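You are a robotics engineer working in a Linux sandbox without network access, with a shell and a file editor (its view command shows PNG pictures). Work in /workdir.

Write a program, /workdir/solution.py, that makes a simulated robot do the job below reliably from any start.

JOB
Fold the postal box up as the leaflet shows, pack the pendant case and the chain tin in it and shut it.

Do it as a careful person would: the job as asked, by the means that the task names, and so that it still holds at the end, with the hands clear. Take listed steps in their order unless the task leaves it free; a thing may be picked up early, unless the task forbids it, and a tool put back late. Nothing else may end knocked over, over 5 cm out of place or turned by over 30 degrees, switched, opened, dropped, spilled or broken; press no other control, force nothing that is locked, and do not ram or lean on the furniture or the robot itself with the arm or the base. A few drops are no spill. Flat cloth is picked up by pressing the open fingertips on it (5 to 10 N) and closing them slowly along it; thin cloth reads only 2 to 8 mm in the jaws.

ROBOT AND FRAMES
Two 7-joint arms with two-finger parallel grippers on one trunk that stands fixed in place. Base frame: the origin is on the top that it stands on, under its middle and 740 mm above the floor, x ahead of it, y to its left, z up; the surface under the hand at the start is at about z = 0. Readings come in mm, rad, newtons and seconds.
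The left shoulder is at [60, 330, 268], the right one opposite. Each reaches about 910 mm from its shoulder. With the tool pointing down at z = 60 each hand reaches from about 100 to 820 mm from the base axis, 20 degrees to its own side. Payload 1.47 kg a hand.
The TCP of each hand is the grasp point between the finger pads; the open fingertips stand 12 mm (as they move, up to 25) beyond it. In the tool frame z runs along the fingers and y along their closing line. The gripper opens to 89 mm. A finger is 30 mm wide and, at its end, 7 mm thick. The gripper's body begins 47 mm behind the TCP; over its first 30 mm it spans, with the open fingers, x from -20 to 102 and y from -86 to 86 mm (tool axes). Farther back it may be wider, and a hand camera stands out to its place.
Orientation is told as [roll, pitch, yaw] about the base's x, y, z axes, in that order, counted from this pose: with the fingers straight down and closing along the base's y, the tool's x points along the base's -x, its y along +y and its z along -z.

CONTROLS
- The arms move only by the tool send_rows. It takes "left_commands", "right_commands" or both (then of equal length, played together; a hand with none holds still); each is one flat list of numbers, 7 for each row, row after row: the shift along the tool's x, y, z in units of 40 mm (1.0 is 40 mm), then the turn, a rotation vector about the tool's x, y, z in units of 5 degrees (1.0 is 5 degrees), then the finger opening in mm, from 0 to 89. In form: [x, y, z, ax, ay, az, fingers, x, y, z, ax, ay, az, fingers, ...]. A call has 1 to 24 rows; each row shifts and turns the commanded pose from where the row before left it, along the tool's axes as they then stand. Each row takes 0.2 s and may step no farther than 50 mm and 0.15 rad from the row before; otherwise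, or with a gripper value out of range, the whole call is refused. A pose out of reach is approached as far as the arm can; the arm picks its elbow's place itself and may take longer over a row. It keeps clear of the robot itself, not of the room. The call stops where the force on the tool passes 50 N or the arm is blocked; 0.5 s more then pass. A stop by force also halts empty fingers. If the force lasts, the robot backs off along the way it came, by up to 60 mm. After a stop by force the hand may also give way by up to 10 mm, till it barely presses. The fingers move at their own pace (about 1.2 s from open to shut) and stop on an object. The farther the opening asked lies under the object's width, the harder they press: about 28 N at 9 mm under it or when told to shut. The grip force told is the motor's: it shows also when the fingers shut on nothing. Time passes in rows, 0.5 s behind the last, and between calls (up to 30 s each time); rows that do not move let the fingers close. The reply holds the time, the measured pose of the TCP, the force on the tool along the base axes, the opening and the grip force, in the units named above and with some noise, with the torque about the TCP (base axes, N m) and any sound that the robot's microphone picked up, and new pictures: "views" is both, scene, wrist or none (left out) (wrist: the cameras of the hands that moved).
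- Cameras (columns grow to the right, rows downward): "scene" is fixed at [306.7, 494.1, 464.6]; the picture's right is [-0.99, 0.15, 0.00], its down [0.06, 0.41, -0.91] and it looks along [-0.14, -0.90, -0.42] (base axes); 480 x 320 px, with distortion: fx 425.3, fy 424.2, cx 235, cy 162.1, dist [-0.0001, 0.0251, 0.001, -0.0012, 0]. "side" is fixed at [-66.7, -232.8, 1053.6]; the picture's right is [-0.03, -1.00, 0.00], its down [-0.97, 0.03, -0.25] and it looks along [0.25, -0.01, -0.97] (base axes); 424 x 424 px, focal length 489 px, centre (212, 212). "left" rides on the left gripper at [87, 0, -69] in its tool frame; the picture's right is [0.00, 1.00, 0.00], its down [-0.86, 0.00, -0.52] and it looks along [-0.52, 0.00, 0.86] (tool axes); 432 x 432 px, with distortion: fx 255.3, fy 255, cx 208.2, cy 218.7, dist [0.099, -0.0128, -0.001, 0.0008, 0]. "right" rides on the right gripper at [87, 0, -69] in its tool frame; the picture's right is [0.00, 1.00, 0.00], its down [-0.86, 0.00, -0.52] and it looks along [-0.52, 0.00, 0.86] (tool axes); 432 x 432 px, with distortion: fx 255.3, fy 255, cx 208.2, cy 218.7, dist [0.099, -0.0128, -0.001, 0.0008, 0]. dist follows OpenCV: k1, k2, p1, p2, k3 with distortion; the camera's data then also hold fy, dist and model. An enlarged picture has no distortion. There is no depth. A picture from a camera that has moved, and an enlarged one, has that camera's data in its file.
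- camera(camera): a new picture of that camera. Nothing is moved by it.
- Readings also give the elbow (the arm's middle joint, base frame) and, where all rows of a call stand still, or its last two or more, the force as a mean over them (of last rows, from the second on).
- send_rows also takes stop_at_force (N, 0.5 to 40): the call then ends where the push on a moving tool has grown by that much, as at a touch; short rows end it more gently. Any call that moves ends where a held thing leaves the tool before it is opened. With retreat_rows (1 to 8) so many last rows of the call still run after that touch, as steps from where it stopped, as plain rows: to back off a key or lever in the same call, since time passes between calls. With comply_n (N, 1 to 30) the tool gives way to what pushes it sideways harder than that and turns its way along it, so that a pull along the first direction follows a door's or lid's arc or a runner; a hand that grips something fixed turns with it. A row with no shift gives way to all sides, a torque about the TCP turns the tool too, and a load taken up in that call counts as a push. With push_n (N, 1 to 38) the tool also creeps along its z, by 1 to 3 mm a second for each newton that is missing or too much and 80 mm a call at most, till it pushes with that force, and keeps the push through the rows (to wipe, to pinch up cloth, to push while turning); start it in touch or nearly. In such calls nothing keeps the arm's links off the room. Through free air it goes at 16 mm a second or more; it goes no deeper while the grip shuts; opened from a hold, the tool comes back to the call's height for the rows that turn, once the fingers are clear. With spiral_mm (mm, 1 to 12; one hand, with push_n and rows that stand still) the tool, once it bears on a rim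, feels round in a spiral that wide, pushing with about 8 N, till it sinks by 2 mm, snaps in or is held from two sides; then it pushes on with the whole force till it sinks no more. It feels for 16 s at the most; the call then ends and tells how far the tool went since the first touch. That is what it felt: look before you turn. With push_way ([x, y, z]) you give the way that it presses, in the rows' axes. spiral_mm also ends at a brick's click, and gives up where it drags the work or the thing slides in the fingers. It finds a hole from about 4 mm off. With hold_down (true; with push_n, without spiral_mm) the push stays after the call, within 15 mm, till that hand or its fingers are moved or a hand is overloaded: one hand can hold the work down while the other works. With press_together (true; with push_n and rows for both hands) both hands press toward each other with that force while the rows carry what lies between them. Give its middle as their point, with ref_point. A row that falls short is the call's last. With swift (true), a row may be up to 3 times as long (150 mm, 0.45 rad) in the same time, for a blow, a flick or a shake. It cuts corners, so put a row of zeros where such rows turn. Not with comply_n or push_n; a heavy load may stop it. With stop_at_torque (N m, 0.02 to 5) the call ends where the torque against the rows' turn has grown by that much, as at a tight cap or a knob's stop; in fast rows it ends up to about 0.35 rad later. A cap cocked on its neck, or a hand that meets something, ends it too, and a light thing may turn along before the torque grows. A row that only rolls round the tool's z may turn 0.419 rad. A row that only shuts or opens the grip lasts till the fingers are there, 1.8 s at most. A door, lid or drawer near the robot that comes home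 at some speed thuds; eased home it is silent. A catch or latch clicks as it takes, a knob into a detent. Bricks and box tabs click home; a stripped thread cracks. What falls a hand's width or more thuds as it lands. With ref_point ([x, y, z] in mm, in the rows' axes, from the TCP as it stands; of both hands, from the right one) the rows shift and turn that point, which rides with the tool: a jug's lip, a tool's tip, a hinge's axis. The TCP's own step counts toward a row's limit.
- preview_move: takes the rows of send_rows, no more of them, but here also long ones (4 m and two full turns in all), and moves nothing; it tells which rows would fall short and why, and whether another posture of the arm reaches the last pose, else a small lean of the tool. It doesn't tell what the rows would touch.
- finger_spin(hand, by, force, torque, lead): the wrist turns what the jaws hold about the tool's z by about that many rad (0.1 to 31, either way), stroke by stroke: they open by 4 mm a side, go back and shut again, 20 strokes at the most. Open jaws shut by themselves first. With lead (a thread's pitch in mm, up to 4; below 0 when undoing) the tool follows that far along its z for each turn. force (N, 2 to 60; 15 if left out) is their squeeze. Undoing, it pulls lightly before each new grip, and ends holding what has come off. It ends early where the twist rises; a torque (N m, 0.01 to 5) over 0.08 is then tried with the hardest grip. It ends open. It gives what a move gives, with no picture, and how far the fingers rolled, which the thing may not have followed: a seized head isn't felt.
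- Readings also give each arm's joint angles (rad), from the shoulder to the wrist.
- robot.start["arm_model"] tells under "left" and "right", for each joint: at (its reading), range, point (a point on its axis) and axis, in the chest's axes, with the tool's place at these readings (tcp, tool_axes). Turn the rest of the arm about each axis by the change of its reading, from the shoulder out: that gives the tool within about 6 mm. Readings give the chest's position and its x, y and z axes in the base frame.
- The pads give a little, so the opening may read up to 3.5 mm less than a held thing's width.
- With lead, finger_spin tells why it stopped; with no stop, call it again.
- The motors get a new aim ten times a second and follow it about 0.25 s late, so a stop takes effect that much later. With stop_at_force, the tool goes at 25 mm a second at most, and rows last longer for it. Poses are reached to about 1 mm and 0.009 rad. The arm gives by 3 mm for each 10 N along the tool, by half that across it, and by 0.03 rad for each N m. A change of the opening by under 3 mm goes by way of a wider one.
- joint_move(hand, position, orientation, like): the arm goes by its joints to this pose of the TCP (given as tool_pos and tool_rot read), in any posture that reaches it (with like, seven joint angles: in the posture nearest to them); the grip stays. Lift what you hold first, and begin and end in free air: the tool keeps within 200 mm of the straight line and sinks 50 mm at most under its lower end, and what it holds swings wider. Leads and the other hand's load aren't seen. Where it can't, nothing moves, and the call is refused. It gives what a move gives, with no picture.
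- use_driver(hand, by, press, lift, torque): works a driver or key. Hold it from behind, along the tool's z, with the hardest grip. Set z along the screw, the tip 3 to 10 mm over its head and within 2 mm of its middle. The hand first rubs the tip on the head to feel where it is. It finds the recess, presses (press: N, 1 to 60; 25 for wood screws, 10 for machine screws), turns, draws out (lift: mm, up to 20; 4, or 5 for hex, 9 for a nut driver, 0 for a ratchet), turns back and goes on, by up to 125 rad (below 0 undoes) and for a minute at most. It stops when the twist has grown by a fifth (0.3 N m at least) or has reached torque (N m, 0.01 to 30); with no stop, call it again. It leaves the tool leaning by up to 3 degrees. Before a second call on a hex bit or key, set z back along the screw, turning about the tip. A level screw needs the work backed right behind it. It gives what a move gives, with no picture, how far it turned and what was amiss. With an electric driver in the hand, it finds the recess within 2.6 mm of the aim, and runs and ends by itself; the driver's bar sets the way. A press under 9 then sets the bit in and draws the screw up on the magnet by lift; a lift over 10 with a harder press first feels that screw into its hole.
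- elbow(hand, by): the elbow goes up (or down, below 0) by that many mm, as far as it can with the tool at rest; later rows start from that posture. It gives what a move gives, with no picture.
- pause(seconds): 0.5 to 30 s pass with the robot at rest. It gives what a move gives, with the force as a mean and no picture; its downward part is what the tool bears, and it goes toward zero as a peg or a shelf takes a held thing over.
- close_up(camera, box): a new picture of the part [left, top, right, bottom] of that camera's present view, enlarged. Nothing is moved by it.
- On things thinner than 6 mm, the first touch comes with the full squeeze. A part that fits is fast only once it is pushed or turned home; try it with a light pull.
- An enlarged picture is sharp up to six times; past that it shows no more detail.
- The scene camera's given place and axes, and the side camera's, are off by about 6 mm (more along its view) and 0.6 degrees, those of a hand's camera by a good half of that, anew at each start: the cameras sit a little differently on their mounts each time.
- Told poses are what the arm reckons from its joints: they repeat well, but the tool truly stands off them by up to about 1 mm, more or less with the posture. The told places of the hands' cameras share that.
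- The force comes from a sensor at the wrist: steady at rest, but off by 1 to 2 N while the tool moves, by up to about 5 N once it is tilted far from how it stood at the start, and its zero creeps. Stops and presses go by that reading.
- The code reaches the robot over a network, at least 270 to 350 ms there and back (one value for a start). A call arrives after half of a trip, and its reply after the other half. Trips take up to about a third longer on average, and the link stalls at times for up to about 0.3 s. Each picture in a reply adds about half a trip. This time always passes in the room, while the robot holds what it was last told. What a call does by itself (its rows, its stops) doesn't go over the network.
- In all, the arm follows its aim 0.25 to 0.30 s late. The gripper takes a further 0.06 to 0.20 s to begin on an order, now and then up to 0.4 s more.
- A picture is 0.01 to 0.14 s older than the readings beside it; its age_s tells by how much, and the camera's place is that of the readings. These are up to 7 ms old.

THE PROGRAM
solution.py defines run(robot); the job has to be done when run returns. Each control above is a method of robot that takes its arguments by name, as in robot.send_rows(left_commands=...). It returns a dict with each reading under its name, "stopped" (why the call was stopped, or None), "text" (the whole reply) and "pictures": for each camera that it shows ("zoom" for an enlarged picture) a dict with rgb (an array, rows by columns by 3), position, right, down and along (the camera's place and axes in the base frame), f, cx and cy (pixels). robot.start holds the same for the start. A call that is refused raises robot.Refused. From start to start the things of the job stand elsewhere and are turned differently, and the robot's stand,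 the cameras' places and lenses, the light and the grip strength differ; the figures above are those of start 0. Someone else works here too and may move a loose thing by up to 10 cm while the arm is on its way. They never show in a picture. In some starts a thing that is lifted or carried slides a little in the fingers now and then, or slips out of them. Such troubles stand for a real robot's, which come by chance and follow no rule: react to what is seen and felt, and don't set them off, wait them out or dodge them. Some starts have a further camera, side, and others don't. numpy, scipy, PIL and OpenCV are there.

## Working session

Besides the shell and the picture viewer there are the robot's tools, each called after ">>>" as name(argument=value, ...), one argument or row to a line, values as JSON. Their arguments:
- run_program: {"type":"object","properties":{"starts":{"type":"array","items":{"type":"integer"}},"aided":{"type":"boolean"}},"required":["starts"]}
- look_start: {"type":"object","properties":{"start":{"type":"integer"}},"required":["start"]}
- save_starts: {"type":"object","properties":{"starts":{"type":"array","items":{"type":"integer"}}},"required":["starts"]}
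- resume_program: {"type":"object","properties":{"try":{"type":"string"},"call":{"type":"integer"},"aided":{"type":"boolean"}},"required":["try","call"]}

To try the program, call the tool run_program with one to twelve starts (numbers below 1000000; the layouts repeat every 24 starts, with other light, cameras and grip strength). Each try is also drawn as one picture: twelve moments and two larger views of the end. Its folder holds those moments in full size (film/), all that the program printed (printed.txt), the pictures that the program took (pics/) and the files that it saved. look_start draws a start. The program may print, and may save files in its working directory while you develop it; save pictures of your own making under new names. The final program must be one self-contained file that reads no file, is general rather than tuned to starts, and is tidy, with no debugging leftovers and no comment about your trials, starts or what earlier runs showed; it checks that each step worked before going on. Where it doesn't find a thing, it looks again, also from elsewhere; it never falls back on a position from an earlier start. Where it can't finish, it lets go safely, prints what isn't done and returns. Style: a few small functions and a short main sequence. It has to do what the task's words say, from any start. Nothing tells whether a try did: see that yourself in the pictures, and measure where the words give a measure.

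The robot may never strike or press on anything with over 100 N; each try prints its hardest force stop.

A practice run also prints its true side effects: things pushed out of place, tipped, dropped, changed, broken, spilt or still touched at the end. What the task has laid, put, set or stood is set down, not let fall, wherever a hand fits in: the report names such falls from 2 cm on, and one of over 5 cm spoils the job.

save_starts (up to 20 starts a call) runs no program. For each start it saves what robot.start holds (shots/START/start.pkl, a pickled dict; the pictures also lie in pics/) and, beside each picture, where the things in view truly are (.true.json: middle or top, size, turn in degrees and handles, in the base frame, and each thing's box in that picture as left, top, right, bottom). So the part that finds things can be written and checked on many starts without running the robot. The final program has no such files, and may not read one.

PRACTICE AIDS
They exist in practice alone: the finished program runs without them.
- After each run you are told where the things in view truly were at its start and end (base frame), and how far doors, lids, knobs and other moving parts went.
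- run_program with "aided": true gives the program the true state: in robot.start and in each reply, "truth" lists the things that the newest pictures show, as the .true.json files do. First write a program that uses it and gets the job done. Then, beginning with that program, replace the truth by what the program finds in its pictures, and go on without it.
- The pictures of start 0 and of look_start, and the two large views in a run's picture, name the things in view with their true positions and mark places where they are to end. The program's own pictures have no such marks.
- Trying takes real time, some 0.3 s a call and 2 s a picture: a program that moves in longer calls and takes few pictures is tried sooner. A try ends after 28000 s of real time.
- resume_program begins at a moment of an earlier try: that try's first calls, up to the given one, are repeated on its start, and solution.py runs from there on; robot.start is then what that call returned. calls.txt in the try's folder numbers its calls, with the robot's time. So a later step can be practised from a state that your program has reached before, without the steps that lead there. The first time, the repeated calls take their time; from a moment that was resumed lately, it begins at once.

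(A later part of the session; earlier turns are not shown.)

```bash
cd /workdir; cp -r src /workdir/src_038; cat src/9_job.py
```

```text
# ---------------------------------------------------------------- keeping track

class Sight:
    """What is known of the room, the box and the things, and the looks that keep it true."""

    def __init__(self, arms):
        self.arms, self.tracker = arms, Tracker()
        self.room, self.place, self.angles, self.board, self.things = None, None, {}, None, {}
        self.colours, self.locked = {}, set()

    def pictures(self):
        return [(hand, self.arms.robot.camera(camera=hand)["pictures"][hand]) for hand in HANDS]

    def views(self, pictures=None):
        return [View(hand, picture, self.colours[hand], self.tracker.mount(hand)) for hand, picture in pictures or self.pictures()]

    def survey(self):
        """Maps the table from high postures; these are safe before anything is known."""
        order = sorted(HANDS, key=lambda hand: self.arms.pose(hand).tip[1] * np.sign(SHOULDER[hand][1]))
        pictures = []
        for lookouts in ((230, -90), (230, 0), (230, 90)), ((150, 45), (300, -45)):
            for (y, camera), hand in product(lookouts, order):
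                pose = Pose(np.array([310, y * np.sign(SHOULDER[hand][1]), 318]), tool(camera * np.sign(SHOULDER[hand][1])), 89)
                self.arms.swing(hand, pose.tcp, pose.axes, solve(hand, pose)[0])
                pictures += self.pictures() if hand == order[-1] else []
            self.colours = {hand: table_colour([picture for camera, picture in pictures if camera == hand]) for hand in HANDS}
            views = self.views(pictures)
            guess = search_box(views, {}, range(-180, 180, 5))
            if guess is not None and self.recognise(views, [guess]):
                self.board = search_board(views)
                self.room = Room(views, footprint(shape({})[0], self.place), self.board)
                self.spot_things(views)
                return
        raise Failure("the flat box is not to be seen")

    def obstacle(self):
        return to_base(self.place, box_points(self.angles))

    def peer(self, spot, camera):
        """Views from high above a spot, with the camera near the given heading if there is room for that."""
        offsets = np.array(list(product((0, -70, 70), (0, -70, 70), range(-180, 180, 30))), float)
        places, pose = offsets + [spot[0], spot[1], camera], Pose(UP * 240, tool(0), 80)
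        liking = -np.linalg.norm(offsets * [1, 1, 0.6], axis=1) / 10
        scores = np.array([np.minimum(track_slack(self.room, hand, [pose], places, 0), 30) * 2 + liking for hand in HANDS])
        k, best = np.unravel_index(scores.argmax(), scores.shape)
        if scores.max() > 0:
            travel(self.arms, self.room, self.obstacle(), {HANDS[k]: [pose.seen_from(places[best])]})
            self.arms.grip(HANDS[k], pose.grip)
        return self.views()

    def recognise(self, views, guesses, unsure=None):
        """Fits the box to the views, starting from the best guess; tells whether they bear the fit out."""
        angles = {**self.angles, **(unsure or {})}
        place = max(guesses, key=lambda guess: np.subtract(*agreement(views, self.tracker.fit(views, guess, angles, reaches=(16, 8))[0], angles))) \
            if len(guesses) > 1 else guesses[0]
        if unsure:
            place = self.tracker.fit(views, place, angles, list(unsure), reaches=(16, 8, 4))[0]
            for names in [list(unsure)[:2], *zip(unsure), *zip(unsure)]:
                angles = gauge(views, place, angles, names)
        loose = [name for name, angle in angles.items() if angle and name not in self.locked]
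        place, angles, doubt = self.tracker.fit(views, place, angles, loose)
        good, bad = agreement(views, place, angles)
        if doubt > 4 or good < max(15, 2.5 * bad):
            return False
        self.place, self.angles, _ = self.tracker.fit(views, place, angles, loose, reaches=(3,), learn=True)
        return True

    def lacking(self, proof):
        return [name for name, least in proof.items() if self.angles[name] < least]

    def follow_box(self, guesses=None, unsure=None, proof=None):
        """Finds the box where it is expected, or else by looks from several sides.
        That a fold falls short of its proof is believed only after two such looks."""
        guesses, before = guesses or [self.place], self.angles
        if self.recognise(self.views(), guesses, unsure) and not self.lacking(proof or {}):
            return
        views, (x, y, yaw) = [], guesses[-1]
        for k, (dx, dy, camera) in enumerate(((0, 0, 0), (0, 0, 90), (0, 0, -90), (0, 150, 45), (0, -150, -45))):
            views += self.peer((x + dx, y + dy), camera)
            self.angles = before
            found = search_box(views, {**before, **(unsure or {})}, yaw + np.arange(-60, 61, 5))
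            if self.recognise(views, guesses + ([] if found is None else [found]), unsure) and (k or not self.lacking(proof or {})):
                return
        raise Failure("the box is not to be seen")

    def spot_things(self, views, things=THINGS):
        """Notes the things that these views show, and returns the last one's place."""
        allowed = (self.room.support > 0) & (fixture_gap(GRID) > 5)
        for thing in things:
            place = search_thing(views, thing, allowed)
            if place is not None:
                self.things[thing.name] = place
        return place

    def find_thing(self, thing):
        """Looks for a thing where it last was, round there, on the board and all over the table."""
        known = [place[:2] for place in (self.things.pop(thing.name, None), self.board, self.place) if place is not None]
        spots = known + [known[0] + 110 * heading(a)[:2] for a in (0, 90, 180, 270)] + list(product((180, 380), (-550, -200, 200, 550)))
        for k, spot in enumerate(spots):
            if self.spot_things(self.peer(spot, 70 * k), [thing]) is not None:
                return
        raise Failure(f"the {thing.name} is not to be seen")

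    def floor_under(self, place):
        on_board = self.board is not None and footprint([BOARD], self.board)[cells(place)]
        return BOARD[0, 2] if on_board else CARD * footprint(shape(self.angles)[0], self.place)[cells(place)]


# ---------------------------------------------------------------- the job

class Moved(Upset):
    """Something is no longer where it was."""


class Job:
    """Works through the stages, and moves the box whenever the next step has no room."""

    def __init__(self, robot):
        self.arms = Arms(robot)
        self.sight = Sight(self.arms)
        self.stages = [list(stage) for stage in STAGES]
        self.barred, self.moves = set(), 0

    def approach(self, plan, hand, place):
        """Brings the hands to where a plan begins, given the place of its frame."""
        tracks = {h: [pose.seen_from(place) for pose in [first] + track] for h, first, track in zip((hand, OTHER[hand]), plan.firsts, plan.tracks)}
        travel(self.arms, self.sight.room, self.sight.obstacle(), tracks)

    def approach_box(self, plan, hand):
        before = self.sight.place
        self.approach(plan, hand, before)
        self.sight.follow_box()
        if np.linalg.norm((self.sight.place - before) * [1, 1, 3]) > 15:
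            raise Moved("the box has been moved")
        self.approach(plan, hand, self.sight.place) if self.far_from(plan, hand) else None

    def far_from(self, plan, hand):
        return any(np.linalg.norm(hand_at(first.seen_from(self.sight.place))[0][-5:] - hand_at(self.arms.pose(h))[0][-5:], axis=1).max() > 35
                   for h, first in zip((hand, OTHER[hand]), plan.firsts))

    def act(self, act, option, hand, place):
        act(Hand(self.arms, hand, place), Hand(self.arms, OTHER[hand], place), **option)

    def picks(self, thing):
        """For each hand and lean with which a thing can be picked up, the best plan for that."""
        sight = self.sight
        place, ways = sight.things[thing.name], {}
        others = [(30.0, footprint([other.outline], sight.things[other.name])) for other in THINGS if other is not thing and other.name in sight.things]
        room = sight.room.with_loose(*others, *((panel[:, 2].max(), footprint([panel], sight.place)) for panel in shape(sight.angles)[0] if panel[:, 2].max() > 9))
        options = varied([dict(width=thing.width, floor=sight.floor_under(place))], lean=(0, -15, 12, -28, 20, 26), camera=range(0, 360, 90 if len(thing.yaws) > 1 else 30))
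        for plan, hand in product((draft(pick_up, option) for option in options), HANDS):
            slack = min(track_slack(room, hand, plan.tracks[0], place[None], 0)[0], 30)
            if slack > ways.get((hand, plan.option["lean"]), (3,))[0]:
                ways[hand, plan.option["lean"]] = slack, plan
        best = max([slack for slack, _ in ways.values()], default=0)
        return {key: plan for key, (slack, plan) in ways.items() if slack >= min(best, 12)}

    def unusable(self):
        """The ways of doing steps that have failed here, or whose grasp cannot pick their thing up."""
        barred = set(self.barred)
        for step in (step for stage in self.stages for step in stage if step.thing and step.name in self.sight.things):
            picks = self.picks(step.thing)
            barred |= {(step.name, repr(option), hand) for option, hand in product(step.options, HANDS) if (hand, option["lean"]) not in picks}
        return barred

    def fetch(self, thing, hand, lean):
        """Picks a thing up, and notes how to put it back."""
        sight = self.sight
        plan, before = self.picks(thing)[hand, lean], sight.things[thing.name]
        self.approach(plan, hand, before)
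        self.arms.grip(hand, plan.firsts[0].grip)
        seen = sight.spot_things([view for view in sight.views() if view.camera == hand], [thing]) is not None
        if not seen:
            sight.find_thing(thing)
        place = sight.things[thing.name]
        place[2] = before[2] + (place[2] - before[2] + 45) % 90 - 45
        if np.linalg.norm(place - before) > 20:
            raise Moved(f"the {thing.name} has been moved")
        if not seen:
            self.approach(plan, hand, place)
        self.put_back = partial(self.lay_back, plan, hand, place)
        self.act(pick_up, plan.option, hand, place)

    def lay_back(self, plan, hand, place):
        self.approach(plan, hand, place)
        self.act(partial(set_down, spot=(0, 0)), plan.option, hand, place)

    def do(self, step, plan, hand):
        sight = self.sight
        if step.thing:
            self.fetch(step.thing, hand, plan.option["lean"])
        self.approach_box(plan, hand)
        self.unsure = step.result
        self.act(step.act, plan.option, hand, sight.place)
        sight.follow_box(unsure=step.result, proof=step.proof)
        self.unsure = {}
        for name in sight.lacking(step.proof):
            raise Short(f"the {name} is not folded far enough")
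        sight.angles.update(step.locks)
        sight.locked.update(step.locks)
        sight.things.pop(step.name, None)
        self.stages[0].remove(step)

    def shift(self, handle, places):
        """Moves the box through these places by one handle."""
        sight, act = self.sight, slide if handle.turns else drag
        places = np.array(places if handle.turns else places[:9])

        def option():
            offsets = places - sight.place
            return dict(pose=handle.pose, places=np.c_[(offsets * [1, 1, 0] @ turn(UP, sight.place[2]))[:, :2], offsets[:, 2] * handle.turns])

        self.approach_box(draft(act, option()), handle.hand)
        start = sight.place
        self.act(act, option(), handle.hand, start)
        sight.follow_box([start + (places[-1] - start) * part for part in ((1,) if handle.turns else (0.4, 0.6, 1, 0.8))])
        if np.linalg.norm(sight.place - start) < np.linalg.norm(places[-1] - start) / 5 - 2:
            raise Upset("the box does not follow")

    def make_room(self):
        """Moves the box to where the coming steps have room; tells whether there is such a place."""
        sight, barred = self.sight, self.unusable() - self.barred
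        for least in (14, 9, 3):
            roads = Roads(sight.room, sight.place, sight.angles, min(least, 8))
            goal = best_place(sight.room, roads, self.stages, sight.angles, least, barred)
            if goal is not None:
                break
        else:
            return False
        target, self.barred = roads.places[goal], set()
        for _ in range(14):
            self.shift(*roads.legs(goal)[0])
            if roads.apart(sight.place, target) < 9:
                break
            roads = Roads(sight.room, sight.place, sight.angles, min(least, 8))
            goal = np.argmin(np.where(np.isfinite(roads.cost), roads.apart(roads.places, target), np.inf))
            if roads.cost[goal] == 0:
                break
        return True

    def advance(self):
        """Does one step of the present stage, or else moves the box."""
        sight = self.sight
        for step in self.stages[0]:
            if step.thing and step.name not in sight.things:
                sight.find_thing(step.thing)
        barred = self.unusable() if self.stages[0][0].thing else self.barred
        ways = [(step, *step_slack(sight.room, step, sight.angles, sight.place[None], 3, 25, barred)) for step in self.stages[0]]
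        step, (slack,), (way,) = max(ways, key=lambda way: way[1][0])
        if slack < 8 and self.moves < 4:
            self.moves += 1
            if self.make_room():
                return
        if slack < 3:
            raise Failure(f"there is no room for the {step.name}")
        try:
            self.do(step, *way)
        except (Moved, Short):
            raise
        except Upset:
            self.barred.add((step.name, repr(way[0].option), way[1]))
            raise
        self.moves = 0

    def recover(self):
        """Gets the hands free after an upset, and looks at what has come of it."""
        self.arms.stand_clear()
        if self.arms.carrier and self.arms.pose(self.arms.carrier).grip > 30:
            self.put_back()
        self.arms.carrier = None
        self.sight.follow_box(unsure=self.unsure)
        self.unsure = {}

    def work(self):
        self.unsure, upsets, shaken = {}, 0, False
        self.sight.survey()
        while self.stages:
            try:
                if shaken:
                    self.recover()
                shaken = False
                self.advance()
            except Upset as upset:
                print(f"anew: {upset}")
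                upsets, shaken = upsets + 1, True
                if upsets > 14:
                    raise Failure("too much has gone wrong") from upset
            self.stages = [stage for stage in self.stages if stage]

    def finish(self):
        """Sets down what is held and takes the hands away."""
        try:
            self.arms.stand_clear()
            if self.arms.carrier:
                self.put_back()
            if self.sight.room:
                travel(self.arms, self.sight.room, self.sight.obstacle(), {})
        except Upset as upset:
            print(f"the hands stay where they are: {upset}")


class Short(Upset):
    """A fold has not come far enough."""


def run(robot):
    job = Job(robot)
    try:
        job.work()
    except (Failure, Upset) as failure:
        print(f"giving up, {failure}; not done:", ", ".join(step.name for stage in job.stages for step in stage))
    job.finish()
```

```bash
cd /workdir; cat lg.sh; ./lg.sh 038_start2 | cut -c1-220 | tail -50
```

```text
# lg.sh RUN [from to]: summary or detail
if [ -z "$2" ]; then grep -v '^#[0-9]* t[0-9]*    ' runs/$1/log.txt | grep -v SNAP | awk '!(/LOOK/ && !/=/ && / ok /)' | sed -e 's/array//g' -e 's/agree//' -e "s/[{}']//g" -e 's/  */ /g' | cut -c1-${W:-190}
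else awk -v a=$2 -v b=$3 '{n=substr($1,2)+0} n>=a && n<=b' runs/$1/log.txt | sed -e 's/  */ /g' -e 's/\[ /[/g' | cut -c1-${W:-190}; fi
#206 t435 LOOK 2 ok [275.3 19. 452.9] err [0.5 3.3 0.1] 121 0 rfe=85/87
#210 t451 ACT slide right pose: ([-86.5, 0. , 30. ]), places: ([-77.6, 65. , 7.3])
#225 t476 LOOK 2 FAIL [215.9 -59.4 460.7] err [nan nan nan] 
#233 t493 ACT raise_front left lean: 27, camera: 0, flip: 0, slant: 35
#256 t534 LOOK 2 ok [217.4 -59.6 460.7] err [0.5 0.9 0.3] 111 38 fw=51/44 wt=0/13 iw=6/0
#261 t544 LOOK 2 FAIL [217.4 -59.6 460.7] err [nan nan nan] 
#269 t563 ACT roll_front left lean: 27, camera: 0, flip: 180
#296 t613 LOOK 2 ok [215.7 -57.3 461.3] err [0.6 0.3 0.4] 96 33 fw=92/90 wt=90/91 iw=90/88
#300 t644 ACT slide right pose: ([-86.5, 0. , 30. ]), places: ([200.7, -18.7, 97.9])
#316 t673 ACT fold_wing side: 1 left lean: 32, toward: 0, distance: 110, camera: 0
#336 t709 LOOK 2 ok [193. 143.6 558.9] err [ 2.7 -0.9 0.5] 87 10 rw=90/96
#341 t722 ACT fold_flap right lean: 22, toward: -45, distance: 80, camera: 0
#359 t752 LOOK 2 ok [194.2 144.9 558.5] err [ 1.2 -1.7 -0. ] 66 7 flap=42/45
#364 t764 ACT fold_wing side: -1 left lean: 22, toward: -45, distance: 128, camera: 0
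#384 t800 LOOK 2 ok [193.7 143.4 558.9] err [ 2. -0.8 0.6] 63 3 lw=90/97
#388 t807 ACT raise_back left lean: 25, toward: 85, distance: 62, camera: 45, side: -1
#406 t840 LOOK 2 ok [192.8 140.6 558.5] err [2.4 0. 0.7] 118 27 bw=35/30
#411 t852 SPOT (chain tin, ([196., 516., 0.]), [197.0, 519.0, 18.0], 99.0) last [196. 516. 0.]
#411 t852 ACT pick_up left width: 49, floor: np.float64(9.0), lean: -15, camera: 150
#418 t864 REFUSED joint_move it found no way there; nothing moved
#418 t864 !! Upset a move was refused: it found no way there; nothing moved
#420 t867 ACT set_down spot: (0, 0) left width: 49, floor: np.float64(9.0), lean: -15, camera: 150
#427 t876 LOOK 2 FAIL [192.8 140.6 558.5] err [nan nan nan] 
#431 t882 LOOK 2 FAIL [192.8 140.6 558.5] err [nan nan nan] 
#439 t896 SPOT (pendant case, ([104., 508., 9.]), [104.0, 505.0, 19.0], 99.0) last [104. 508. 9.]
#439 t896 ACT pick_up left width: 54, floor: np.float64(9.0), lean: -28, camera: 180
#446 t907 REFUSED joint_move it found no way there; nothing moved
#446 t907 !! Upset a move was refused: it found no way there; nothing moved
#448 t910 ACT set_down spot: (0, 0) left width: 54, floor: np.float64(9.0), lean: -28, camera: 180
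#455 t918 LOOK 2 FAIL [193. 142.2 558.4] err [nan nan nan] 
#464 t934 SPOT (chain tin, ([192., 516., 0.]), [196.0, 517.0, 18.0], 99.0) last [192. 516. 0.]
#464 t934 ACT pick_up left width: 49, floor: np.float64(9.0), lean: -15, camera: 180
#474 t950 ACT set_down spot: (-38, 2), floor: 3.0 left width: 49, lean: -15, camera: -150
#485 t967 SPOT (pendant case, ([104., 512., 9.]), [104.0, 509.0, 19.0], 99.0) last [104. 512. 9.]
#485 t967 ACT pick_up left width: 54, floor: np.float64(9.0), lean: -28, camera: 180
#494 t982 ACT set_down spot: (38, 2), floor: 3.0 left width: 54, lean: -28, camera: 180
#505 t1004 ACT slide left pose: ([-86.5, 0. , 30. ]), places: ([-114.2, -215.4, -0.1])
#515 t1022 LOOK 2 FAIL [193.7 141.5 558.5] err [nan nan nan] 
#524 t1037 ACT shut_lid right flip: 180
#547 t1084 LOOK 2 ok [233.5 382.2 558.6] err [0.1 0.8 0.3] 119 1 bw=87/88 lid=91/93 flap=88/86
#551 t1100 LOOK 2 FAIL [233.5 382.2 558.6] err [nan nan nan] 
#557 t1113 ACT slide left pose: ([-86.5, 0. , 30. ]), places: ([ 30.1, 158.2, 337.4])
#562 t1121 !! Upset the fingers do not hold what they should
#570 t1138 LOOK 2 FAIL [229.3 381.7 559. ] err [nan nan nan] 
#576 t1152 ACT slide left pose: ([-86.5, 0. , 30. ]), places: ([ 39.2, 175.3, 344.9])
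#580 t1158 !! Upset the fingers do not hold what they should
#584 t1162 LOOK 2 FAIL [229.1 380.2 559.1] err [nan nan nan] 
#592 t1184 ACT slide left pose: ([-86.5, 0. , 30. ]), places: ([ 36.1, 157.2, 329.8])
#596 t1192 !! Upset the fingers do not hold what they should
#602 t1198 END [ 222.1 376.3 -160.5] lid: 95.1, left wing: 90.6, left side: 91.5, wall top: 91.5, left front ear: 89.6, left back ear: 89.5, inner wall: 87.8, flap: 84.4, front wall: 89.5, b
```

```bash
cd /workdir; cat src/1_arm.py src/2_box.py
```

```text
"""Folds a postal box, packs the pendant case and the chain tin in it, and shuts it.

The hand cameras map the table and follow the box. Each fold is written once, in the frame of the
box, and is first sketched against the map to choose the hands and a place where both have room.
Lengths are in mm and forces in N; angles are in degrees, except those of the joints.
"""
import copy
import heapq
from collections import namedtuple
from functools import lru_cache, partial
from itertools import product

import cv2
import numpy as np
from scipy import ndimage, sparse
from scipy.sparse.csgraph import dijkstra
from scipy.spatial.transform import Rotation

HANDS = ("left", "right")
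OTHER = {"left": "right", "right": "left"}
UP = np.array([0.0, 0.0, 1.0])


class Failure(Exception):
    """The job cannot go on."""


class Upset(Exception):
    """A step met something unforeseen and has to begin anew."""


# ---------------------------------------------------------------- geometry

def sin(angle):
    return np.sin(np.radians(angle))


def cos(angle):
    return np.cos(np.radians(angle))


def heading(angle):
    """Level unit vector at this angle from x."""
    return np.array([cos(angle), sin(angle), 0.0])


def unit(vectors):
    return vectors / np.maximum(np.linalg.norm(vectors, axis=-1, keepdims=True), 1e-9)


def turn(axis, angle):
    """Rotation matrices about one axis by one or many angles."""
    cross = np.cross(np.eye(3), axis)
    angle = np.asarray(angle, float)[..., None, None]
    return np.eye(3) + sin(angle) * cross + (1 - cos(angle)) * (cross @ cross)


def to_base(place, points):
    """Points of a frame at place (x, y, yaw) in the base frame; either may be many."""
    place = np.asarray(place, float)
    shift = place * [1, 1, 0]
    return points @ np.swapaxes(turn(UP, place[..., 2]), -1, -2) + shift[..., None, :]


def tool(camera, lean=0.0, toward=0.0):
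    """Axes of a tool that points down, camera to one heading, its body leaning toward another."""
    upright = np.stack([heading(camera), heading(camera - 90), -UP], axis=1)
    return turn(heading(toward + 90), lean) @ upright


def tip_length(grip):
    """How far the fingertips stand beyond the TCP at this opening."""
    return np.interp(grip, [0, 20, 30, 45, 60, 70, 80, 89], [24.6, 25.4, 25, 23.8, 21, 18.8, 15.8, 12.4])


class Pose(namedtuple("Pose", "tip axes grip load", defaults=(0.0, (0.0, 0.0, 0.0)))):
    """Where the fingertips are, the tool's axes, the opening, and the force that the tool bears."""

    @property
    def tcp(self):
        return self.tip - self.axes[..., 2] * tip_length(self.grip)

    def moved(self, shift):
        return self._replace(tip=self.tip + shift, load=np.zeros(3))

    def bearing(self, load):
        return self._replace(load=np.asarray(load, float))

    def opened(self, grip):
        shift = self.axes[..., 2] * (tip_length(grip) - tip_length(self.grip))
        return self._replace(tip=self.tip + shift, grip=grip)

    def seen_from(self, place):
        """This pose of a frame at place (one or many) in the base frame."""
        spin = turn(UP, np.asarray(place, float)[..., 2])
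        tip = to_base(place, np.asarray(self.tip, float)[None])[..., 0, :]
        return Pose(tip, spin @ self.axes, self.grip, spin @ self.load)


# ---------------------------------------------------------------- kinematics

SHOULDER = {"left": np.array([60.0, 330.0, 268.0]), "right": np.array([60.0, -330.0, 268.0])}
SENSE = {"left": np.array([-1, 1, -1, 1, -1, 1, -1]), "right": np.ones(7)}
LINKS = np.array([[0, 0, 0], [0, 0, 293], [52.5, 0, 0], [-77.5, 0, 342.5], [0, 0, 0], [-76, 0, 97], [0, 0, 150]])
JOINT_AXES = np.eye(3)[[2, 1, 2, 1, 2, 1, 2]]
JOINT_GIVE = np.array([0.5, 0.9, 1.5, 1.1, 0.8, 1.6, 0.0]) * 1e-6
TOOL_FLIP = np.diag([-1.0, -1.0, 1.0])
TOOL_DOWN = np.diag([-1.0, 1.0, -1.0])

# Balls that cover the arm: link, centre (mirrored in y) and radius.
ARM_BALLS = [(0, 0, 62, -5, 54), (1, 0, 60, 70, 52), (1, 0, 0, 150, 52), (2, 0, 0, -80, 50), (2, 48, 46, -5, 50),
             (3, -40, 52, 50, 45), (3, -72, 22, 105, 45), (3, -77, 0, 160, 43), (4, 0, 0, -125, 43),
             (4, 0, 22, -70, 40), (4, 0, 40, -8, 45), (5, -35, 0, 0, 47), (5, -76, 0, 0, 44), (5, -76, 0, 50, 43)]
ARM_BALLS = np.array(sorted({(k, x, side * y, z, r) for k, x, y, z, r in ARM_BALLS for side in (1, -1)}))
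ARM_PARTS = len(ARM_BALLS)
UPPER_ARM = int((ARM_BALLS[:, 0] < 2).sum())


def hand_balls(grip):
    """Balls that cover the gripper and its camera, in the tool frame."""
    half, tip = grip / 2, tip_length(grip)
    pairs = [(0, half + 2, tip - 15, 16), (0, half + 10, tip - 42, 18), (0, max(33, half + 22), -40, 21),
             (11, 27, -70, 28), (-11, 27, -70, 28)]
    singles = [(0, 0, -105, 42), (0, 0, -140, 42), (-38, 0, -100, 23), (58, 0, -102, 18), (91, 0, -80, 26)]
    return np.array([(x, side * y, z, r) for x, y, z, r in pairs for side in (1, -1)] + singles)


def hand_at(pose):
    balls = hand_balls(pose.grip)
    return pose.tcp + balls[:, :3] @ pose.axes.T, balls[:, 3]


def link_frames(hand, joints):
    """Origin and axes of each link, and last of the tool, for one or many postures."""
    angles = np.degrees(joints) * SENSE[hand]
    origin, axes, frames = np.broadcast_to(SHOULDER[hand], angles.shape[:-1] + (3,)), np.eye(3), []
    for k in range(7):
        axes = axes @ turn(JOINT_AXES[k], angles[..., k])
        frames.append((origin, axes))
        origin = origin + axes @ LINKS[k]
    return frames + [(origin, axes @ TOOL_FLIP)]


def body(hand, joints, grip):
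    """Centres and radii of the balls that cover an arm and its hand."""
    groups = [ARM_BALLS[ARM_BALLS[:, 0] == k, 1:] for k in range(7)] + [hand_balls(grip)]
    centres = [origin[..., None, :] + balls[:, :3] @ np.swapaxes(axes, -1, -2)
               for (origin, axes), balls in zip(link_frames(hand, joints), groups)]
    return np.concatenate(centres, axis=-2), np.concatenate(groups)[:, 3]


def gaps_between(one, other):
    """Gap between each ball of one body and each of another."""
    (a, a_size), (b, b_size) = one, other
    square = (a * a).sum(-1)[..., None] + (b * b).sum(-1)[..., None, :] - 2 * a @ np.swapaxes(b, -1, -2)
    return np.sqrt(np.maximum(square, 0)) - a_size[:, None] - b_size


def solve(hand, pose):
    """Joints that reach a pose (one or many) with the elbow up, and how many rad they have to spare."""
    upper, lower = np.hypot(52.5, 293), np.hypot(77.5, 342.5)
    along = pose.axes[..., 2]
    hub = pose.tcp - 247 * along - SHOULDER[hand]
    forearm = unit(hub * [1, 1, 0])
    for _ in range(10):
        offset = unit(forearm - along * (forearm * along).sum(-1, keepdims=True))
        x, y, z = np.moveaxis(hub - 76 * offset, -1, 0)
        stretch = (x * x + y * y + z * z - upper ** 2 - lower ** 2) / (2 * upper * lower)
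        bend = np.arccos(np.clip(stretch, -1, 1))
        q1 = np.arctan2(y, x)
        q2 = np.arctan2(np.hypot(x, y), z) - np.arctan2(lower * np.sin(bend), upper + lower * np.cos(bend)) - 0.1773
        q4 = bend + 0.3998
        forearm = np.stack([np.sin(q2 + q4) * np.cos(q1), np.sin(q2 + q4) * np.sin(q1), np.cos(q2 + q4)], -1)
    elbow_axis = np.stack([-np.sin(q1), np.cos(q1), 0 * q1], -1)
    wrist_axis = unit(np.cross(forearm, along))
    q5 = np.arctan2((np.cross(elbow_axis, wrist_axis) * forearm).sum(-1), (elbow_axis * wrist_axis).sum(-1))
    q6 = np.arccos(np.clip((forearm * along).sum(-1), -1, 1))
    q7 = np.arctan2(-(pose.axes[..., 0] * wrist_axis).sum(-1), (pose.axes[..., 0] * offset).sum(-1))
    settled = np.where((offset * np.cross(along, wrist_axis)).sum(-1) > 0.9998, 1, -1)
    spare = np.min([2.4 - abs(q1), 3.1 - q4, bend - 0.4, 1.7 - abs(q5), q6 - 0.27, 2.85 - abs(q7), settled], axis=0)
    return np.stack([q1, q2, 0 * q1, q4, q5, q6, q7], -1) * SENSE[hand], spare


def compliance(hand, joints):
    """How many mm the fingertips give for each N."""
    *frames, (tcp, axes) = link_frames(hand, joints)
    tip = tcp + 25 * axes[:, 2]
    arms = np.array([np.cross(frame @ axis, tip - origin) for (origin, frame), axis in zip(frames, JOINT_AXES)])
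    return 0.12 * np.eye(3) + 0.16 * np.outer(axes[:, 2], axes[:, 2]) + arms.T * JOINT_GIVE @ arms
# ---------------------------------------------------------------- the box

# The box frame stands under the middle of the floor, x to the right side and y toward the lid.
# A panel hangs on its parent by a crease that lies `start` from that middle toward the heading `out`.
Panel = namedtuple("Panel", "parent out start outline")
CARD = 3.0
WALL_TOP = 54.6


def mirrored(half):
    return half + [(-x, y) for x, y in half[::-1]]


def cut_out():
    """The panels of the flat blank, each after its parent."""
    panels = {
        "floor": Panel(None, 0, 0, mirrored([(86.5, -71.6), (86.5, 71.6)])),
        "front wall": Panel("floor", -90, 71.6, mirrored([(88, -71.6), (88, -123.2)])),
        "wall top": Panel("front wall", -90, 123.2, mirrored([(84, -123.2), (84, -130)])),
        "inner wall": Panel("wall top", -90, 130, mirrored([(84, -130), (81.5, -179)])),
        "back wall": Panel("floor", 90, 71.6, mirrored([(86.5, 71.6), (86.5, 122.6)])),
        "lid": Panel("back wall", 90, 122.6, mirrored([(82.5, 122.6), (82.5, 255.7)])),
        "flap": Panel("lid", 90, 255.7, mirrored([(77.5, 255.7), (65.5, 298.5)])),
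    }
    side = np.array([(86.5, -68.5), (138, -68.5), (138, 68.5), (86.5, 68.5)])
    ear = np.array([(89.8, 68.3), (136, 68.3), (136, 107), (126, 127), (89.8, 127)])
    wing = np.array([(82, 128), (98, 135), (112, 152), (125, 174), (125, 231), (82, 247.5)])
    for name, across, out in (("right", 1, 0), ("left", -1, 180)):
        panels[f"{name} side"] = Panel("floor", out, 86.5, side * [across, 1])
        panels[f"{name} front ear"] = Panel(f"{name} side", -90, 68.3, ear * [across, -1])
        panels[f"{name} back ear"] = Panel(f"{name} side", 90, 68.3, ear * [across, 1])
        panels[f"{name} wing"] = Panel("lid", out, 82, wing * [across, 1])
    return panels


PANELS = cut_out()


def fold(angles):
    """For each panel, the rotation and shift that take it from the flat blank to these fold angles."""
    moves = {None: (np.eye(3), np.zeros(3))}
    for name, panel in PANELS.items():
        spin, shift = moves[panel.parent]
        own = turn(heading(panel.out - 90), angles.get(name, 0.0))
        crease = heading(panel.out) * panel.start + UP * CARD / 2
        moves[name] = spin @ own, shift + spin @ (crease - own @ crease)
    return moves


@lru_cache(None)
def flat_rim(name, spacing):
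    """Corners of a flat panel in its mid plane, and points along its rim with their directions."""
    corners = np.array([(x, y, CARD / 2) for x, y in PANELS[name].outline])
    points, directions = [], []
    for start, end in zip(corners, np.roll(corners, -1, axis=0)):
        count = int(np.ceil(np.linalg.norm(end - start) / spacing))
        points += [start + (end - start) * (k + 0.5) / count for k in range(count)]
        directions += [unit(end - start)] * count
    return corners, np.array(points), np.array(directions)


def shape(angles, spacing=8):
    """The folded box: corners by panel, and rim points with their directions and panel normals."""
    moves, corners, points, directions, normals = fold(angles), [], [], [], []
    for name in PANELS:
        (spin, shift), (flat_corners, rim, along) = moves[name], flat_rim(name, spacing)
        corners.append(flat_corners @ spin.T + shift)
        points.append(rim @ spin.T + shift)
        directions.append(along @ spin.T)
        normals.append(np.tile(spin[:, 2], (len(rim), 1)))
    return corners, np.vstack(points), np.vstack(directions), np.vstack(normals)


def box_points(angles):
    """A few hundred points that outline the folded box."""
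    corners, rim, _, _ = shape(angles, 30)
    return np.vstack(corners + [rim])
```

```bash
cd /workdir; cat src/6_plan.py; cat src/4_room.py
```

```text
# ---------------------------------------------------------------- planning

FLOOR_SPOTS = [(50, -40, 0), (-50, -40, 0), (50, 95, 0), (-50, 95, 0)]


class Sketch:
    """Stands in for a hand and notes the poses that a step would take it through."""

    def __init__(self):
        self.poses, self.company, self.partner = [], [], None

    def move(self, poses, partner=(), **_):
        for hand, way in ((self, poses), (self.partner, partner)):
            for pose in way:
                hand.poses.append(pose)
                hand.company.append(max(len(hand.partner.poses) - 1, 0))

    def lower(self, pose):
        self.move([pose])

    def grip(self, opening):
        self.move([self.poses[-1].opened(opening)])

    def width(self):
        return self.poses[-1].grip

    def feel(self):
        return self.poses[-1].tip, np.asarray(self.poses[-1].load)

    def press(self, load):
        return np.zeros(3)

    def ignore(self, *_):
        pass

    tare = wait = clasp = check_width = check_support = check_free = ignore


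def thin_out(poses):
    """A few poses that span them all, and for each pose the number of the nearest of those."""
    balls = np.array([hand_at(pose)[0] for pose in poses])
    apart = np.linalg.norm(balls[:, None] - balls, axis=-1).max(axis=-1)
    kept = [int(apart.max(axis=1).argmax())]
    while apart[kept].min(axis=0).max() > 22:
        kept.append(int(apart[kept].min(axis=0).argmax()))
    return [poses[k] for k in kept], apart[kept].argmin(axis=0)


Draft = namedtuple("Draft", "option firsts tracks pairs loaded holder hand_gap")


def draft(act, option):
    """What one way of doing a step asks of the working hand and of the aiding one."""
    work, aid = Sketch(), Sketch()
    work.partner, aid.partner = aid, work
    act(work, aid, **option)
    used = [hand for hand in (work, aid) if hand.poses]
    tracks, nearest = zip(*(thin_out(hand.poses) for hand in used))
    pairs = set()
    if aid.poses:
        pairs = set(enumerate(work.company)) | {(i, j) for j, i in enumerate(aid.company)}
    hand_gap = min((gaps_between(hand_at(work.poses[i]), hand_at(aid.poses[j])).min() for i, j in pairs), default=99)
    loaded = [pose.tip for hand in used for pose in hand.poses if pose.load[2] > 10]
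    holder = [hand_at(pose) for pose in aid.poses if pose.load[2] > 10 and pose.tip[2] < 20]
    return Draft(option, [hand.poses[0] for hand in used], tracks, {(nearest[0][i], nearest[1][j]) for i, j in pairs},
                 loaded, holder, hand_gap)


DRAFTS = {}


def drafts(step):
    key = step.name, repr(step.options)
    if key not in DRAFTS:
        DRAFTS[key] = [d for d in (draft(step.act, option) for option in step.options) if d.hand_gap > 8]
    return DRAFTS[key]


def track_slack(room, hand, track, places, least):
    """For each place of the box, how many mm a hand has to spare all along a track."""
    slack = np.full(len(places), 99.0)
    for pose in track:
        live = np.flatnonzero(slack >= least)
        joints, spare = solve(hand, pose.seen_from(places[live]))
        slack[live] = np.minimum(slack[live], spare * 250)
        fits = slack[live] >= least
        gap = room.arm_gap(hand, body(hand, joints[fits], pose.grip))
        slack[live[fits]] = np.minimum(slack[live[fits]], gap)
    return slack


def track_bodies(hand, track, places):
    return [body(hand, solve(hand, pose.seen_from(places))[0], pose.grip) for pose in track]


def arms_gap(plan, hand, places):
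    """Least gap between the two arms during a step; the hands' own gap is settled in the draft."""
    work, aid = (track_bodies(h, track, places) for h, track in zip((hand, OTHER[hand]), plan.tracks))
    least = np.full(len(places), 99.0)
    for i, j in plan.pairs:
        gaps = gaps_between(work[i], aid[j])
        gaps[:, ARM_PARTS:, ARM_PARTS:] = 99
        least = np.minimum(least, gaps.min(axis=(1, 2)))
    return least


def step_slack(room, step, angles, places, least, enough, barred=()):
    """For each place of the box, the slack of the best way to do a step there, and that way."""
    best, ways, known = np.full(len(places), -99.0), [None] * len(places), {}
    room_slack = np.where(room.box_gap(places, {**angles, **step.result}) >= 2, 99.0, -99.0)
    rim = shape(angles)[1]
    walls = rim[rim[:, 2] > 8], np.zeros((rim[:, 2] > 8).sum())
    fitting = [plan for plan in drafts(step) if all(gaps_between(balls, walls).min(initial=0) > -5 for balls in plan.holder)]
    for plan, hand in product(fitting, HANDS):
        if (step.name, repr(plan.option), hand) in barred:
            continue
        slack = np.minimum(room_slack, room.bearing(places, plan.loaded or [(0, 0, 0)]))
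        for h, track in zip((hand, OTHER[hand]), plan.tracks):
            key = h, b"".join(pose.tip.tobytes() + pose.axes.tobytes() for pose in track)
            values = known.setdefault(key, np.full(len(places), np.nan))
            new = np.isnan(values) & (slack >= least) & (best < enough)
            if new.any():
                values[new] = track_slack(room, h, track, places[new], least)
            slack = np.minimum(slack, np.nan_to_num(values, nan=-99))
        better = np.flatnonzero((slack >= least) & (slack > best + 2) & (best < enough))
        if plan.pairs and len(better):
            slack[better] = np.minimum(slack[better], arms_gap(plan, hand, places[better]))
        for k in better[slack[better] > best[better] + 2]:
            best[k], ways[k] = slack[k], (plan, hand)
    return best, ways


Handle = namedtuple("Handle", "hand pose turns")


def handles(angles):
    """The ways to move the box: by a pinch on a wall that stands, or else by a fingertip pressed on the blank."""
    spots = [((86.5 * side, 0, 30), 90) for side, name in SIDE_NAME.items() if 70 < angles.get(f"{name} side", 0) < 110]
    if min(angles.get("front wall", 0), angles.get("inner wall", 0)) > 80:
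        spots.append(((0, -68.2, 28), 0))
    poses = [Pose(np.array(spot), tool(camera + flip, lean, camera + flip))
             for (spot, camera), flip, lean in product(spots, (0, 180), (0, 18, -18))]
    if poses:
        return [Handle(hand, pose, True) for pose, hand in product(poses, HANDS)]
    spots = (0, 0), (0, 190), (0, -115), (65, 0), (-65, 0)
    poses = [on_card(spot, tool(camera, lean, camera)) for spot, camera, lean in product(spots, (0, 90, 180, 270), (0, 22))]
    return [Handle(hand, pose, False) for pose, hand in product(poses, HANDS)]


class Roads:
    """The cheapest ways to slide the box from its place to every other place on a lattice."""

    def __init__(self, room, place, angles, least):
        self.handles = handles(angles)
        turns = self.handles[0].turns
        pitch = 20 if turns else 10
        axes = [p + pitch * np.arange(min(np.ceil((low - p) / pitch), 0) - 1, max((high - p) // pitch, 0) + 2)
                for p, low, high in ((place[0], 60, 520), (place[1], -560, 560))]
        lattice = np.stack(np.meshgrid(*axes, place[2] + 7.5 * np.arange(48 if turns else 1), indexing="ij"), -1)
        box_gap = self.box_gaps(room, lattice, angles, place)
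        number = np.where(box_gap > -99, np.cumsum(box_gap > -99).reshape(box_gap.shape) - 1, -1)
        self.places, box_gap = lattice[number >= 0], box_gap[number >= 0]
        overhang = np.clip(-room.bearing(self.places, np.vstack(shape(angles)[0])), 0, 100)
        count, links = len(self.places), list(self.neighbours(number, pitch))
        starts, ends, lengths = (np.concatenate(part) for part in zip(*links))
        rows, columns, costs = [], [], []
        for layer, handle in enumerate(self.handles, 1):
            track = [handle.pose.opened(45 * turns), above(handle.pose.opened(45 * turns))]
            slack = track_slack(room, handle.hand, track, self.places, least)
            if not turns:
                slack = np.minimum(slack, room.bearing(self.places, [handle.pose.tip]) - 20)
            toll = 1 + overhang / 100 + np.clip(35 - box_gap, 0, 35) ** 2 / 70 + np.clip(20 - slack, 0, 20) / 10
            open_, held = (slack[starts] >= least) & (slack[ends] >= least), np.flatnonzero(slack >= least)
            rows += [starts[open_] + layer * count, held]
            columns += [ends[open_] + layer * count, held + layer * count]
            costs += [(lengths * (toll[starts] + toll[ends]) / 2)[open_], np.full(len(held), 120 + 100 * (handle.pose.axes[2, 2] > -0.99))]
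        size = count * (len(self.handles) + 1)
        graph = sparse.csr_matrix((np.concatenate(costs), (np.concatenate(rows), np.concatenate(columns))), (size, size))
        here = np.linalg.norm(self.places - place, axis=1).argmin()
        cost, self.before = dijkstra(graph, directed=False, indices=here, return_predecessors=True)
        self.cost, self.box_gap = cost[:count], box_gap

    @staticmethod
    def box_gaps(room, lattice, angles, place):
        """The box's gap at each place of the lattice; -99 where it may not be."""
        places = lattice.reshape(-1, 3)
        gaps = np.full(len(places), -99.0)
        live = room.bearing(places, FLOOR_SPOTS) >= min(5, room.bearing(place, FLOOR_SPOTS) - 1)
        least = np.minimum(6, room.box_gap(place, angles) - 1 + np.linalg.norm(places[:, :2] - place[:2], axis=1) / 20)
        live[live] = room.things_gap(to_base(places[live], np.vstack(shape(angles)[0])[::3])).min(axis=1) >= least[live]
        for part in np.array_split(np.flatnonzero(live), 20):
            gaps[part] = room.box_gap(places[part], angles)
        gaps = np.where(gaps >= least, gaps, -99).reshape(lattice.shape[:3])
        gaps[[0, -1]], gaps[:, [0, -1]] = -99, -99
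        return gaps

    @staticmethod
    def neighbours(number, pitch):
        for move in product((-1, 0, 1), (-1, 0, 1), (-1, 0, 1) if number.shape[2] > 1 else (0,)):
            if move > (0, 0, 0):
                beside = np.roll(number, move, axis=(0, 1, 2))
                both = (number >= 0) & (beside >= 0)
                yield number[both], beside[both], np.full(both.sum(), np.linalg.norm(np.multiply(move, (pitch, pitch, 22))))

    def apart(self, places, target):
        """How far places are from a target, in what the handles can make good."""
        turned = (places[..., 2] - target[2] + 180) % 360 - 180
        return np.hypot(np.linalg.norm((places - target)[..., :2], axis=-1), 2 * turned * self.handles[0].turns)

    def legs(self, goal):
        """The way to one place, as handles with the places that each takes the box through."""
        chain = [goal]
        while self.before[chain[-1]] >= 0:
            chain.append(self.before[chain[-1]])
        legs, last = [], 0
        for layer, index in (divmod(node, len(self.places)) for node in chain[::-1]):
            if layer and not last:
                legs.append((self.handles[layer - 1], []))
            if layer:
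                legs[-1][1].append(self.places[index])
            last = layer
        return legs


def best_place(room, roads, stages, angles, least, barred):
    """The number of the reachable place at which the most of the coming steps can be done, or None."""
    live = np.flatnonzero(np.isfinite(roads.cost) & (roads.cost > 0) & (roads.box_gap >= min(least, 10)))
    slack, done = np.full(len(roads.places), 40.0), 0
    for stage in stages:
        if len(live) > 4000:
            live = live[np.linspace(0, len(live) - 1, 4000).astype(int)]
        slacks = np.array([step_slack(room, step, angles, roads.places[live], least, 25, barred)[0] for step in stage])
        count = (slacks >= least).sum(axis=0)
        if not count.any():
            break
        slack[live] = np.minimum(slack[live], np.where(slacks >= least, slacks, 99).min(axis=0))
        live, done = live[count == count.max()], done + count.max()
        if count.max() < len(stage):
            break
        for step in stage:
            angles = {**angles, **step.result}
    return live[np.argmin(roads.cost[live] - 30 * np.minimum(slack[live], 25))] if done else None
# ---------------------------------------------------------------- the room

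CELL = 4.0
CORNER = np.array([-400.0, -900.0])
GRID = np.stack(np.meshgrid(np.arange(290) * CELL + CORNER[0], np.arange(450) * CELL + CORNER[1], 0, indexing="ij"), -1)[:, :, 0]
# The robot's own columns and camera pole, as rods with two ends and a radius.
FIXTURES = np.array([(60, 330, 0, 60, 330, 270, 62), (60, -330, 0, 60, -330, 270, 62), (0, 0, 0, 0, 0, 50, 54),
                     (-100, 0, 90, 48, 0, 90, 40), (0, 0, 110, -138, 0, 690, 26)], float)
BOARD = np.array([(-50, -95, 9), (50, -95, 9), (50, 95, 9), (-50, 95, 9)], float)
SHELF_EDGE, SHELF_HEIGHT = 415.0, 600.0


def cells(points):
    index = np.clip(np.round((points[..., :2] - CORNER) / CELL).astype(int), 0, np.array(GRID.shape[:2]) - 1)
    return index[..., 0], index[..., 1]


def footprint(polygons, place):
    mask = np.zeros(GRID.shape[:2], np.uint8)
    for polygon in polygons:
        cv2.fillPoly(mask, [np.stack(cells(to_base(place, polygon))[::-1], -1).astype(np.int32)], 1)
    return mask > 0


def distance_from(mask):
    """For each cell, how far it lies outside the mask; negative inside it."""
    if not mask.any():
        return np.full(mask.shape, 999.0)
    return CELL * np.where(mask, 0.5 - ndimage.distance_transform_edt(mask), ndimage.distance_transform_edt(~mask) - 0.5)


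def votes(views, kind, height=0.0):
    """For each cell, how many views show this kind of colour at this height."""
    total = np.zeros(GRID.shape[:2])
    for view in views:
        points = GRID + UP * height
        near = np.linalg.norm(points - view.position, axis=-1) < 2.7 * (view.position[2] - height)
        total += near * (sample(getattr(view, kind), view.project(points)) > 0.5)
    return total


def search(evidence, polygons, yaws, rim=0, allowed=True):
    """The place at which these polygons cover the most evidence, and the mean evidence there,
    less that of a rim so many cells wide round them. Only the allowed cells count as places."""
    best = (None, -np.inf)
    half = int(max(np.linalg.norm(polygon[:, :2], axis=1).max() for polygon in polygons) / CELL) + rim + 2
    for yaw in yaws:
        inside = np.zeros((2 * half + 1,) * 2, np.uint8)
        for polygon in polygons:
            cv2.fillPoly(inside, [np.round(to_base((0, 0, yaw), polygon)[:, 1::-1] / CELL + half).astype(np.int32)], 1)
        pattern = inside / inside.sum()
        if rim:
            away = ndimage.distance_transform_edt(inside == 0)
            around = (away > 1.5) & (away <= rim + 1)
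            pattern -= around / around.sum()
        score = cv2.filter2D(evidence.astype(np.float32), -1, pattern, borderType=cv2.BORDER_CONSTANT) * allowed
        if score.max() > best[1]:
            best = np.r_[GRID[np.unravel_index(score.argmax(), score.shape)][:2], yaw], score.max()
    return best


def search_box(views, angles, yaws):
    """A rough place of the box anywhere on the table, or None."""
    evidence = np.where(votes(views, "table") > 0, -1.0, np.minimum(votes(views, "card") - 0.5 * votes(views, "white"), 2) / 2)
    place, score = search(evidence, [panel for panel in shape(angles)[0] if panel[:, 2].max() < 30], yaws, rim=8 if angles else 0)
    return place if score > 0.3 else None


def search_board(views):
    """The place of the wooden board that the things lie on, or None."""
    evidence = np.where(votes(views, "table", 9) > 0, -1.0, np.minimum(votes(views, "wood", 9), 1))
    place, score = search(evidence, [BOARD], range(0, 180, 3))
    return place if score > 0.25 else None


# A thing shows as a patch of one shade, whose middle lies at about one level whether it is on the board or not.
Thing = namedtuple("Thing", "name width shade level outline yaws slot")
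THINGS = [Thing("pendant case", 54, "dark", 15, np.array([37 * heading(a) for a in range(45, 360, 90)]), range(0, 90, 3), 1),
          Thing("chain tin", 49, "bright", 24, np.array([23 * heading(a) for a in range(0, 360, 15)]), [0], -1)]


def search_thing(views, thing, allowed):
    """The place of a thing among the allowed cells, as the view that shows it best has it, or None."""
    bare = votes(views, "table", thing.level) + votes(views, "wood", thing.level) > 0
    allowed = allowed & ~ndimage.binary_erosion(bare, iterations=2)
    place, score = max((search(votes([view], thing.shade, thing.level), [thing.outline], thing.yaws, 4, allowed) for view in views),
                       key=lambda found: found[1])
    return place if score > 0.84 else None


def fixture_gap(points):
    gap = np.inf
    for rod in FIXTURES:
        span, offset = rod[3:6] - rod[:3], points - rod[:3]
        offset -= np.clip(offset @ span / (span @ span), 0, 1)[..., None] * span
        gap = np.minimum(gap, np.sqrt((offset * offset).sum(-1)) - rod[6])
    return gap


class Room:
    """Where the table bears, and how far each place is from what stands on or around it."""

    def __init__(self, views, box_cover, board):
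        table = (votes(views, "table") > 0) | ndimage.binary_dilation(box_cover, iterations=3) & (votes(views, "card") > 0)
        table |= fixture_gap(GRID) < 45
        on_board = footprint([BOARD], board) if board is not None else np.zeros_like(table)
        table = ndimage.binary_closing(table | ndimage.binary_dilation(on_board, iterations=4), iterations=2)
        drop = ~table & (votes(views, "black") > votes(views, "grey"))
        abreast, x = table[abs(GRID[:, 0, 0] - 80) < 60].mean(axis=0) > 0.5, GRID[..., 0]
        beyond = abreast & (np.cumsum(table[::-1], axis=0)[::-1] == 0)
        drop |= beyond & (drop[beyond].mean() > 0.4)
        behind_robot = (fixture_gap(GRID) < 140) & (-150 < x) & (x < 60) & (votes(views, "gaudy") == 0)
        free = table | drop | behind_robot | ndimage.binary_dilation(box_cover, iterations=2)
        patches, count = ndimage.label(~ndimage.binary_closing(free, iterations=2))
        large = (patches > 0) & (np.bincount(patches.ravel(), minlength=count + 1)[patches] * CELL ** 2 > 220 ** 2)
        self.support = -distance_from(table)
        self.fixed = [(80.0, distance_from((patches > 0) & ~large)), (280.0, distance_from(large)),
                      (999.0, distance_from(large & ~(abreast & (x < 60))))]
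        self.loose = [(30.0, distance_from(on_board))]

    def with_loose(self, *obstacles):
        """This room with other loose things in it, each given as a height and a mask."""
        room = copy.copy(self)
        room.loose = [(height, distance_from(mask)) for height, mask in obstacles]
        return room

    def things_gap(self, points):
        index, gap = cells(points), np.inf
        for height, away in self.fixed + self.loose:
            beside, over = away[index], points[..., 2] - height
            gap = np.minimum(gap, np.where((beside > 0) & (over > 0), np.hypot(beside, over), np.maximum(beside, over)))
        return gap

    def arm_gap(self, hand, balls):
        """Least gap between an arm (in one or many postures) and the room."""
        centres, radii = balls[0][..., UPPER_ARM:, :], balls[1][UPPER_ARM:]
        shelf = np.hypot(np.maximum(SHELF_EDGE - centres[..., 0], 0), np.maximum(SHELF_HEIGHT - centres[..., 2], 0))
        shoulder = np.linalg.norm(centres - SHOULDER[OTHER[hand]], axis=-1) - 115
        return (np.min([self.things_gap(centres), fixture_gap(centres), shelf, shoulder], axis=0) - radii).min(axis=-1)

    def box_gap(self, places, angles):
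        """Least gap between the box (at one or many places) and the room; flat card slips under the robot."""
        outline = box_points(angles)
        points = to_base(places, outline)
        gap = self.things_gap(points).min(axis=-1)
        if (outline[:, 2] > 5).any():
            gap = np.minimum(gap, fixture_gap(points[..., outline[:, 2] > 5, :]).min(axis=-1))
        return gap

    def bearing(self, places, points):
        """How far inside the table's edge the outermost of these points of the box frame lies."""
        return self.support[cells(to_base(places, np.array(points, float)))].min(axis=-1)
```

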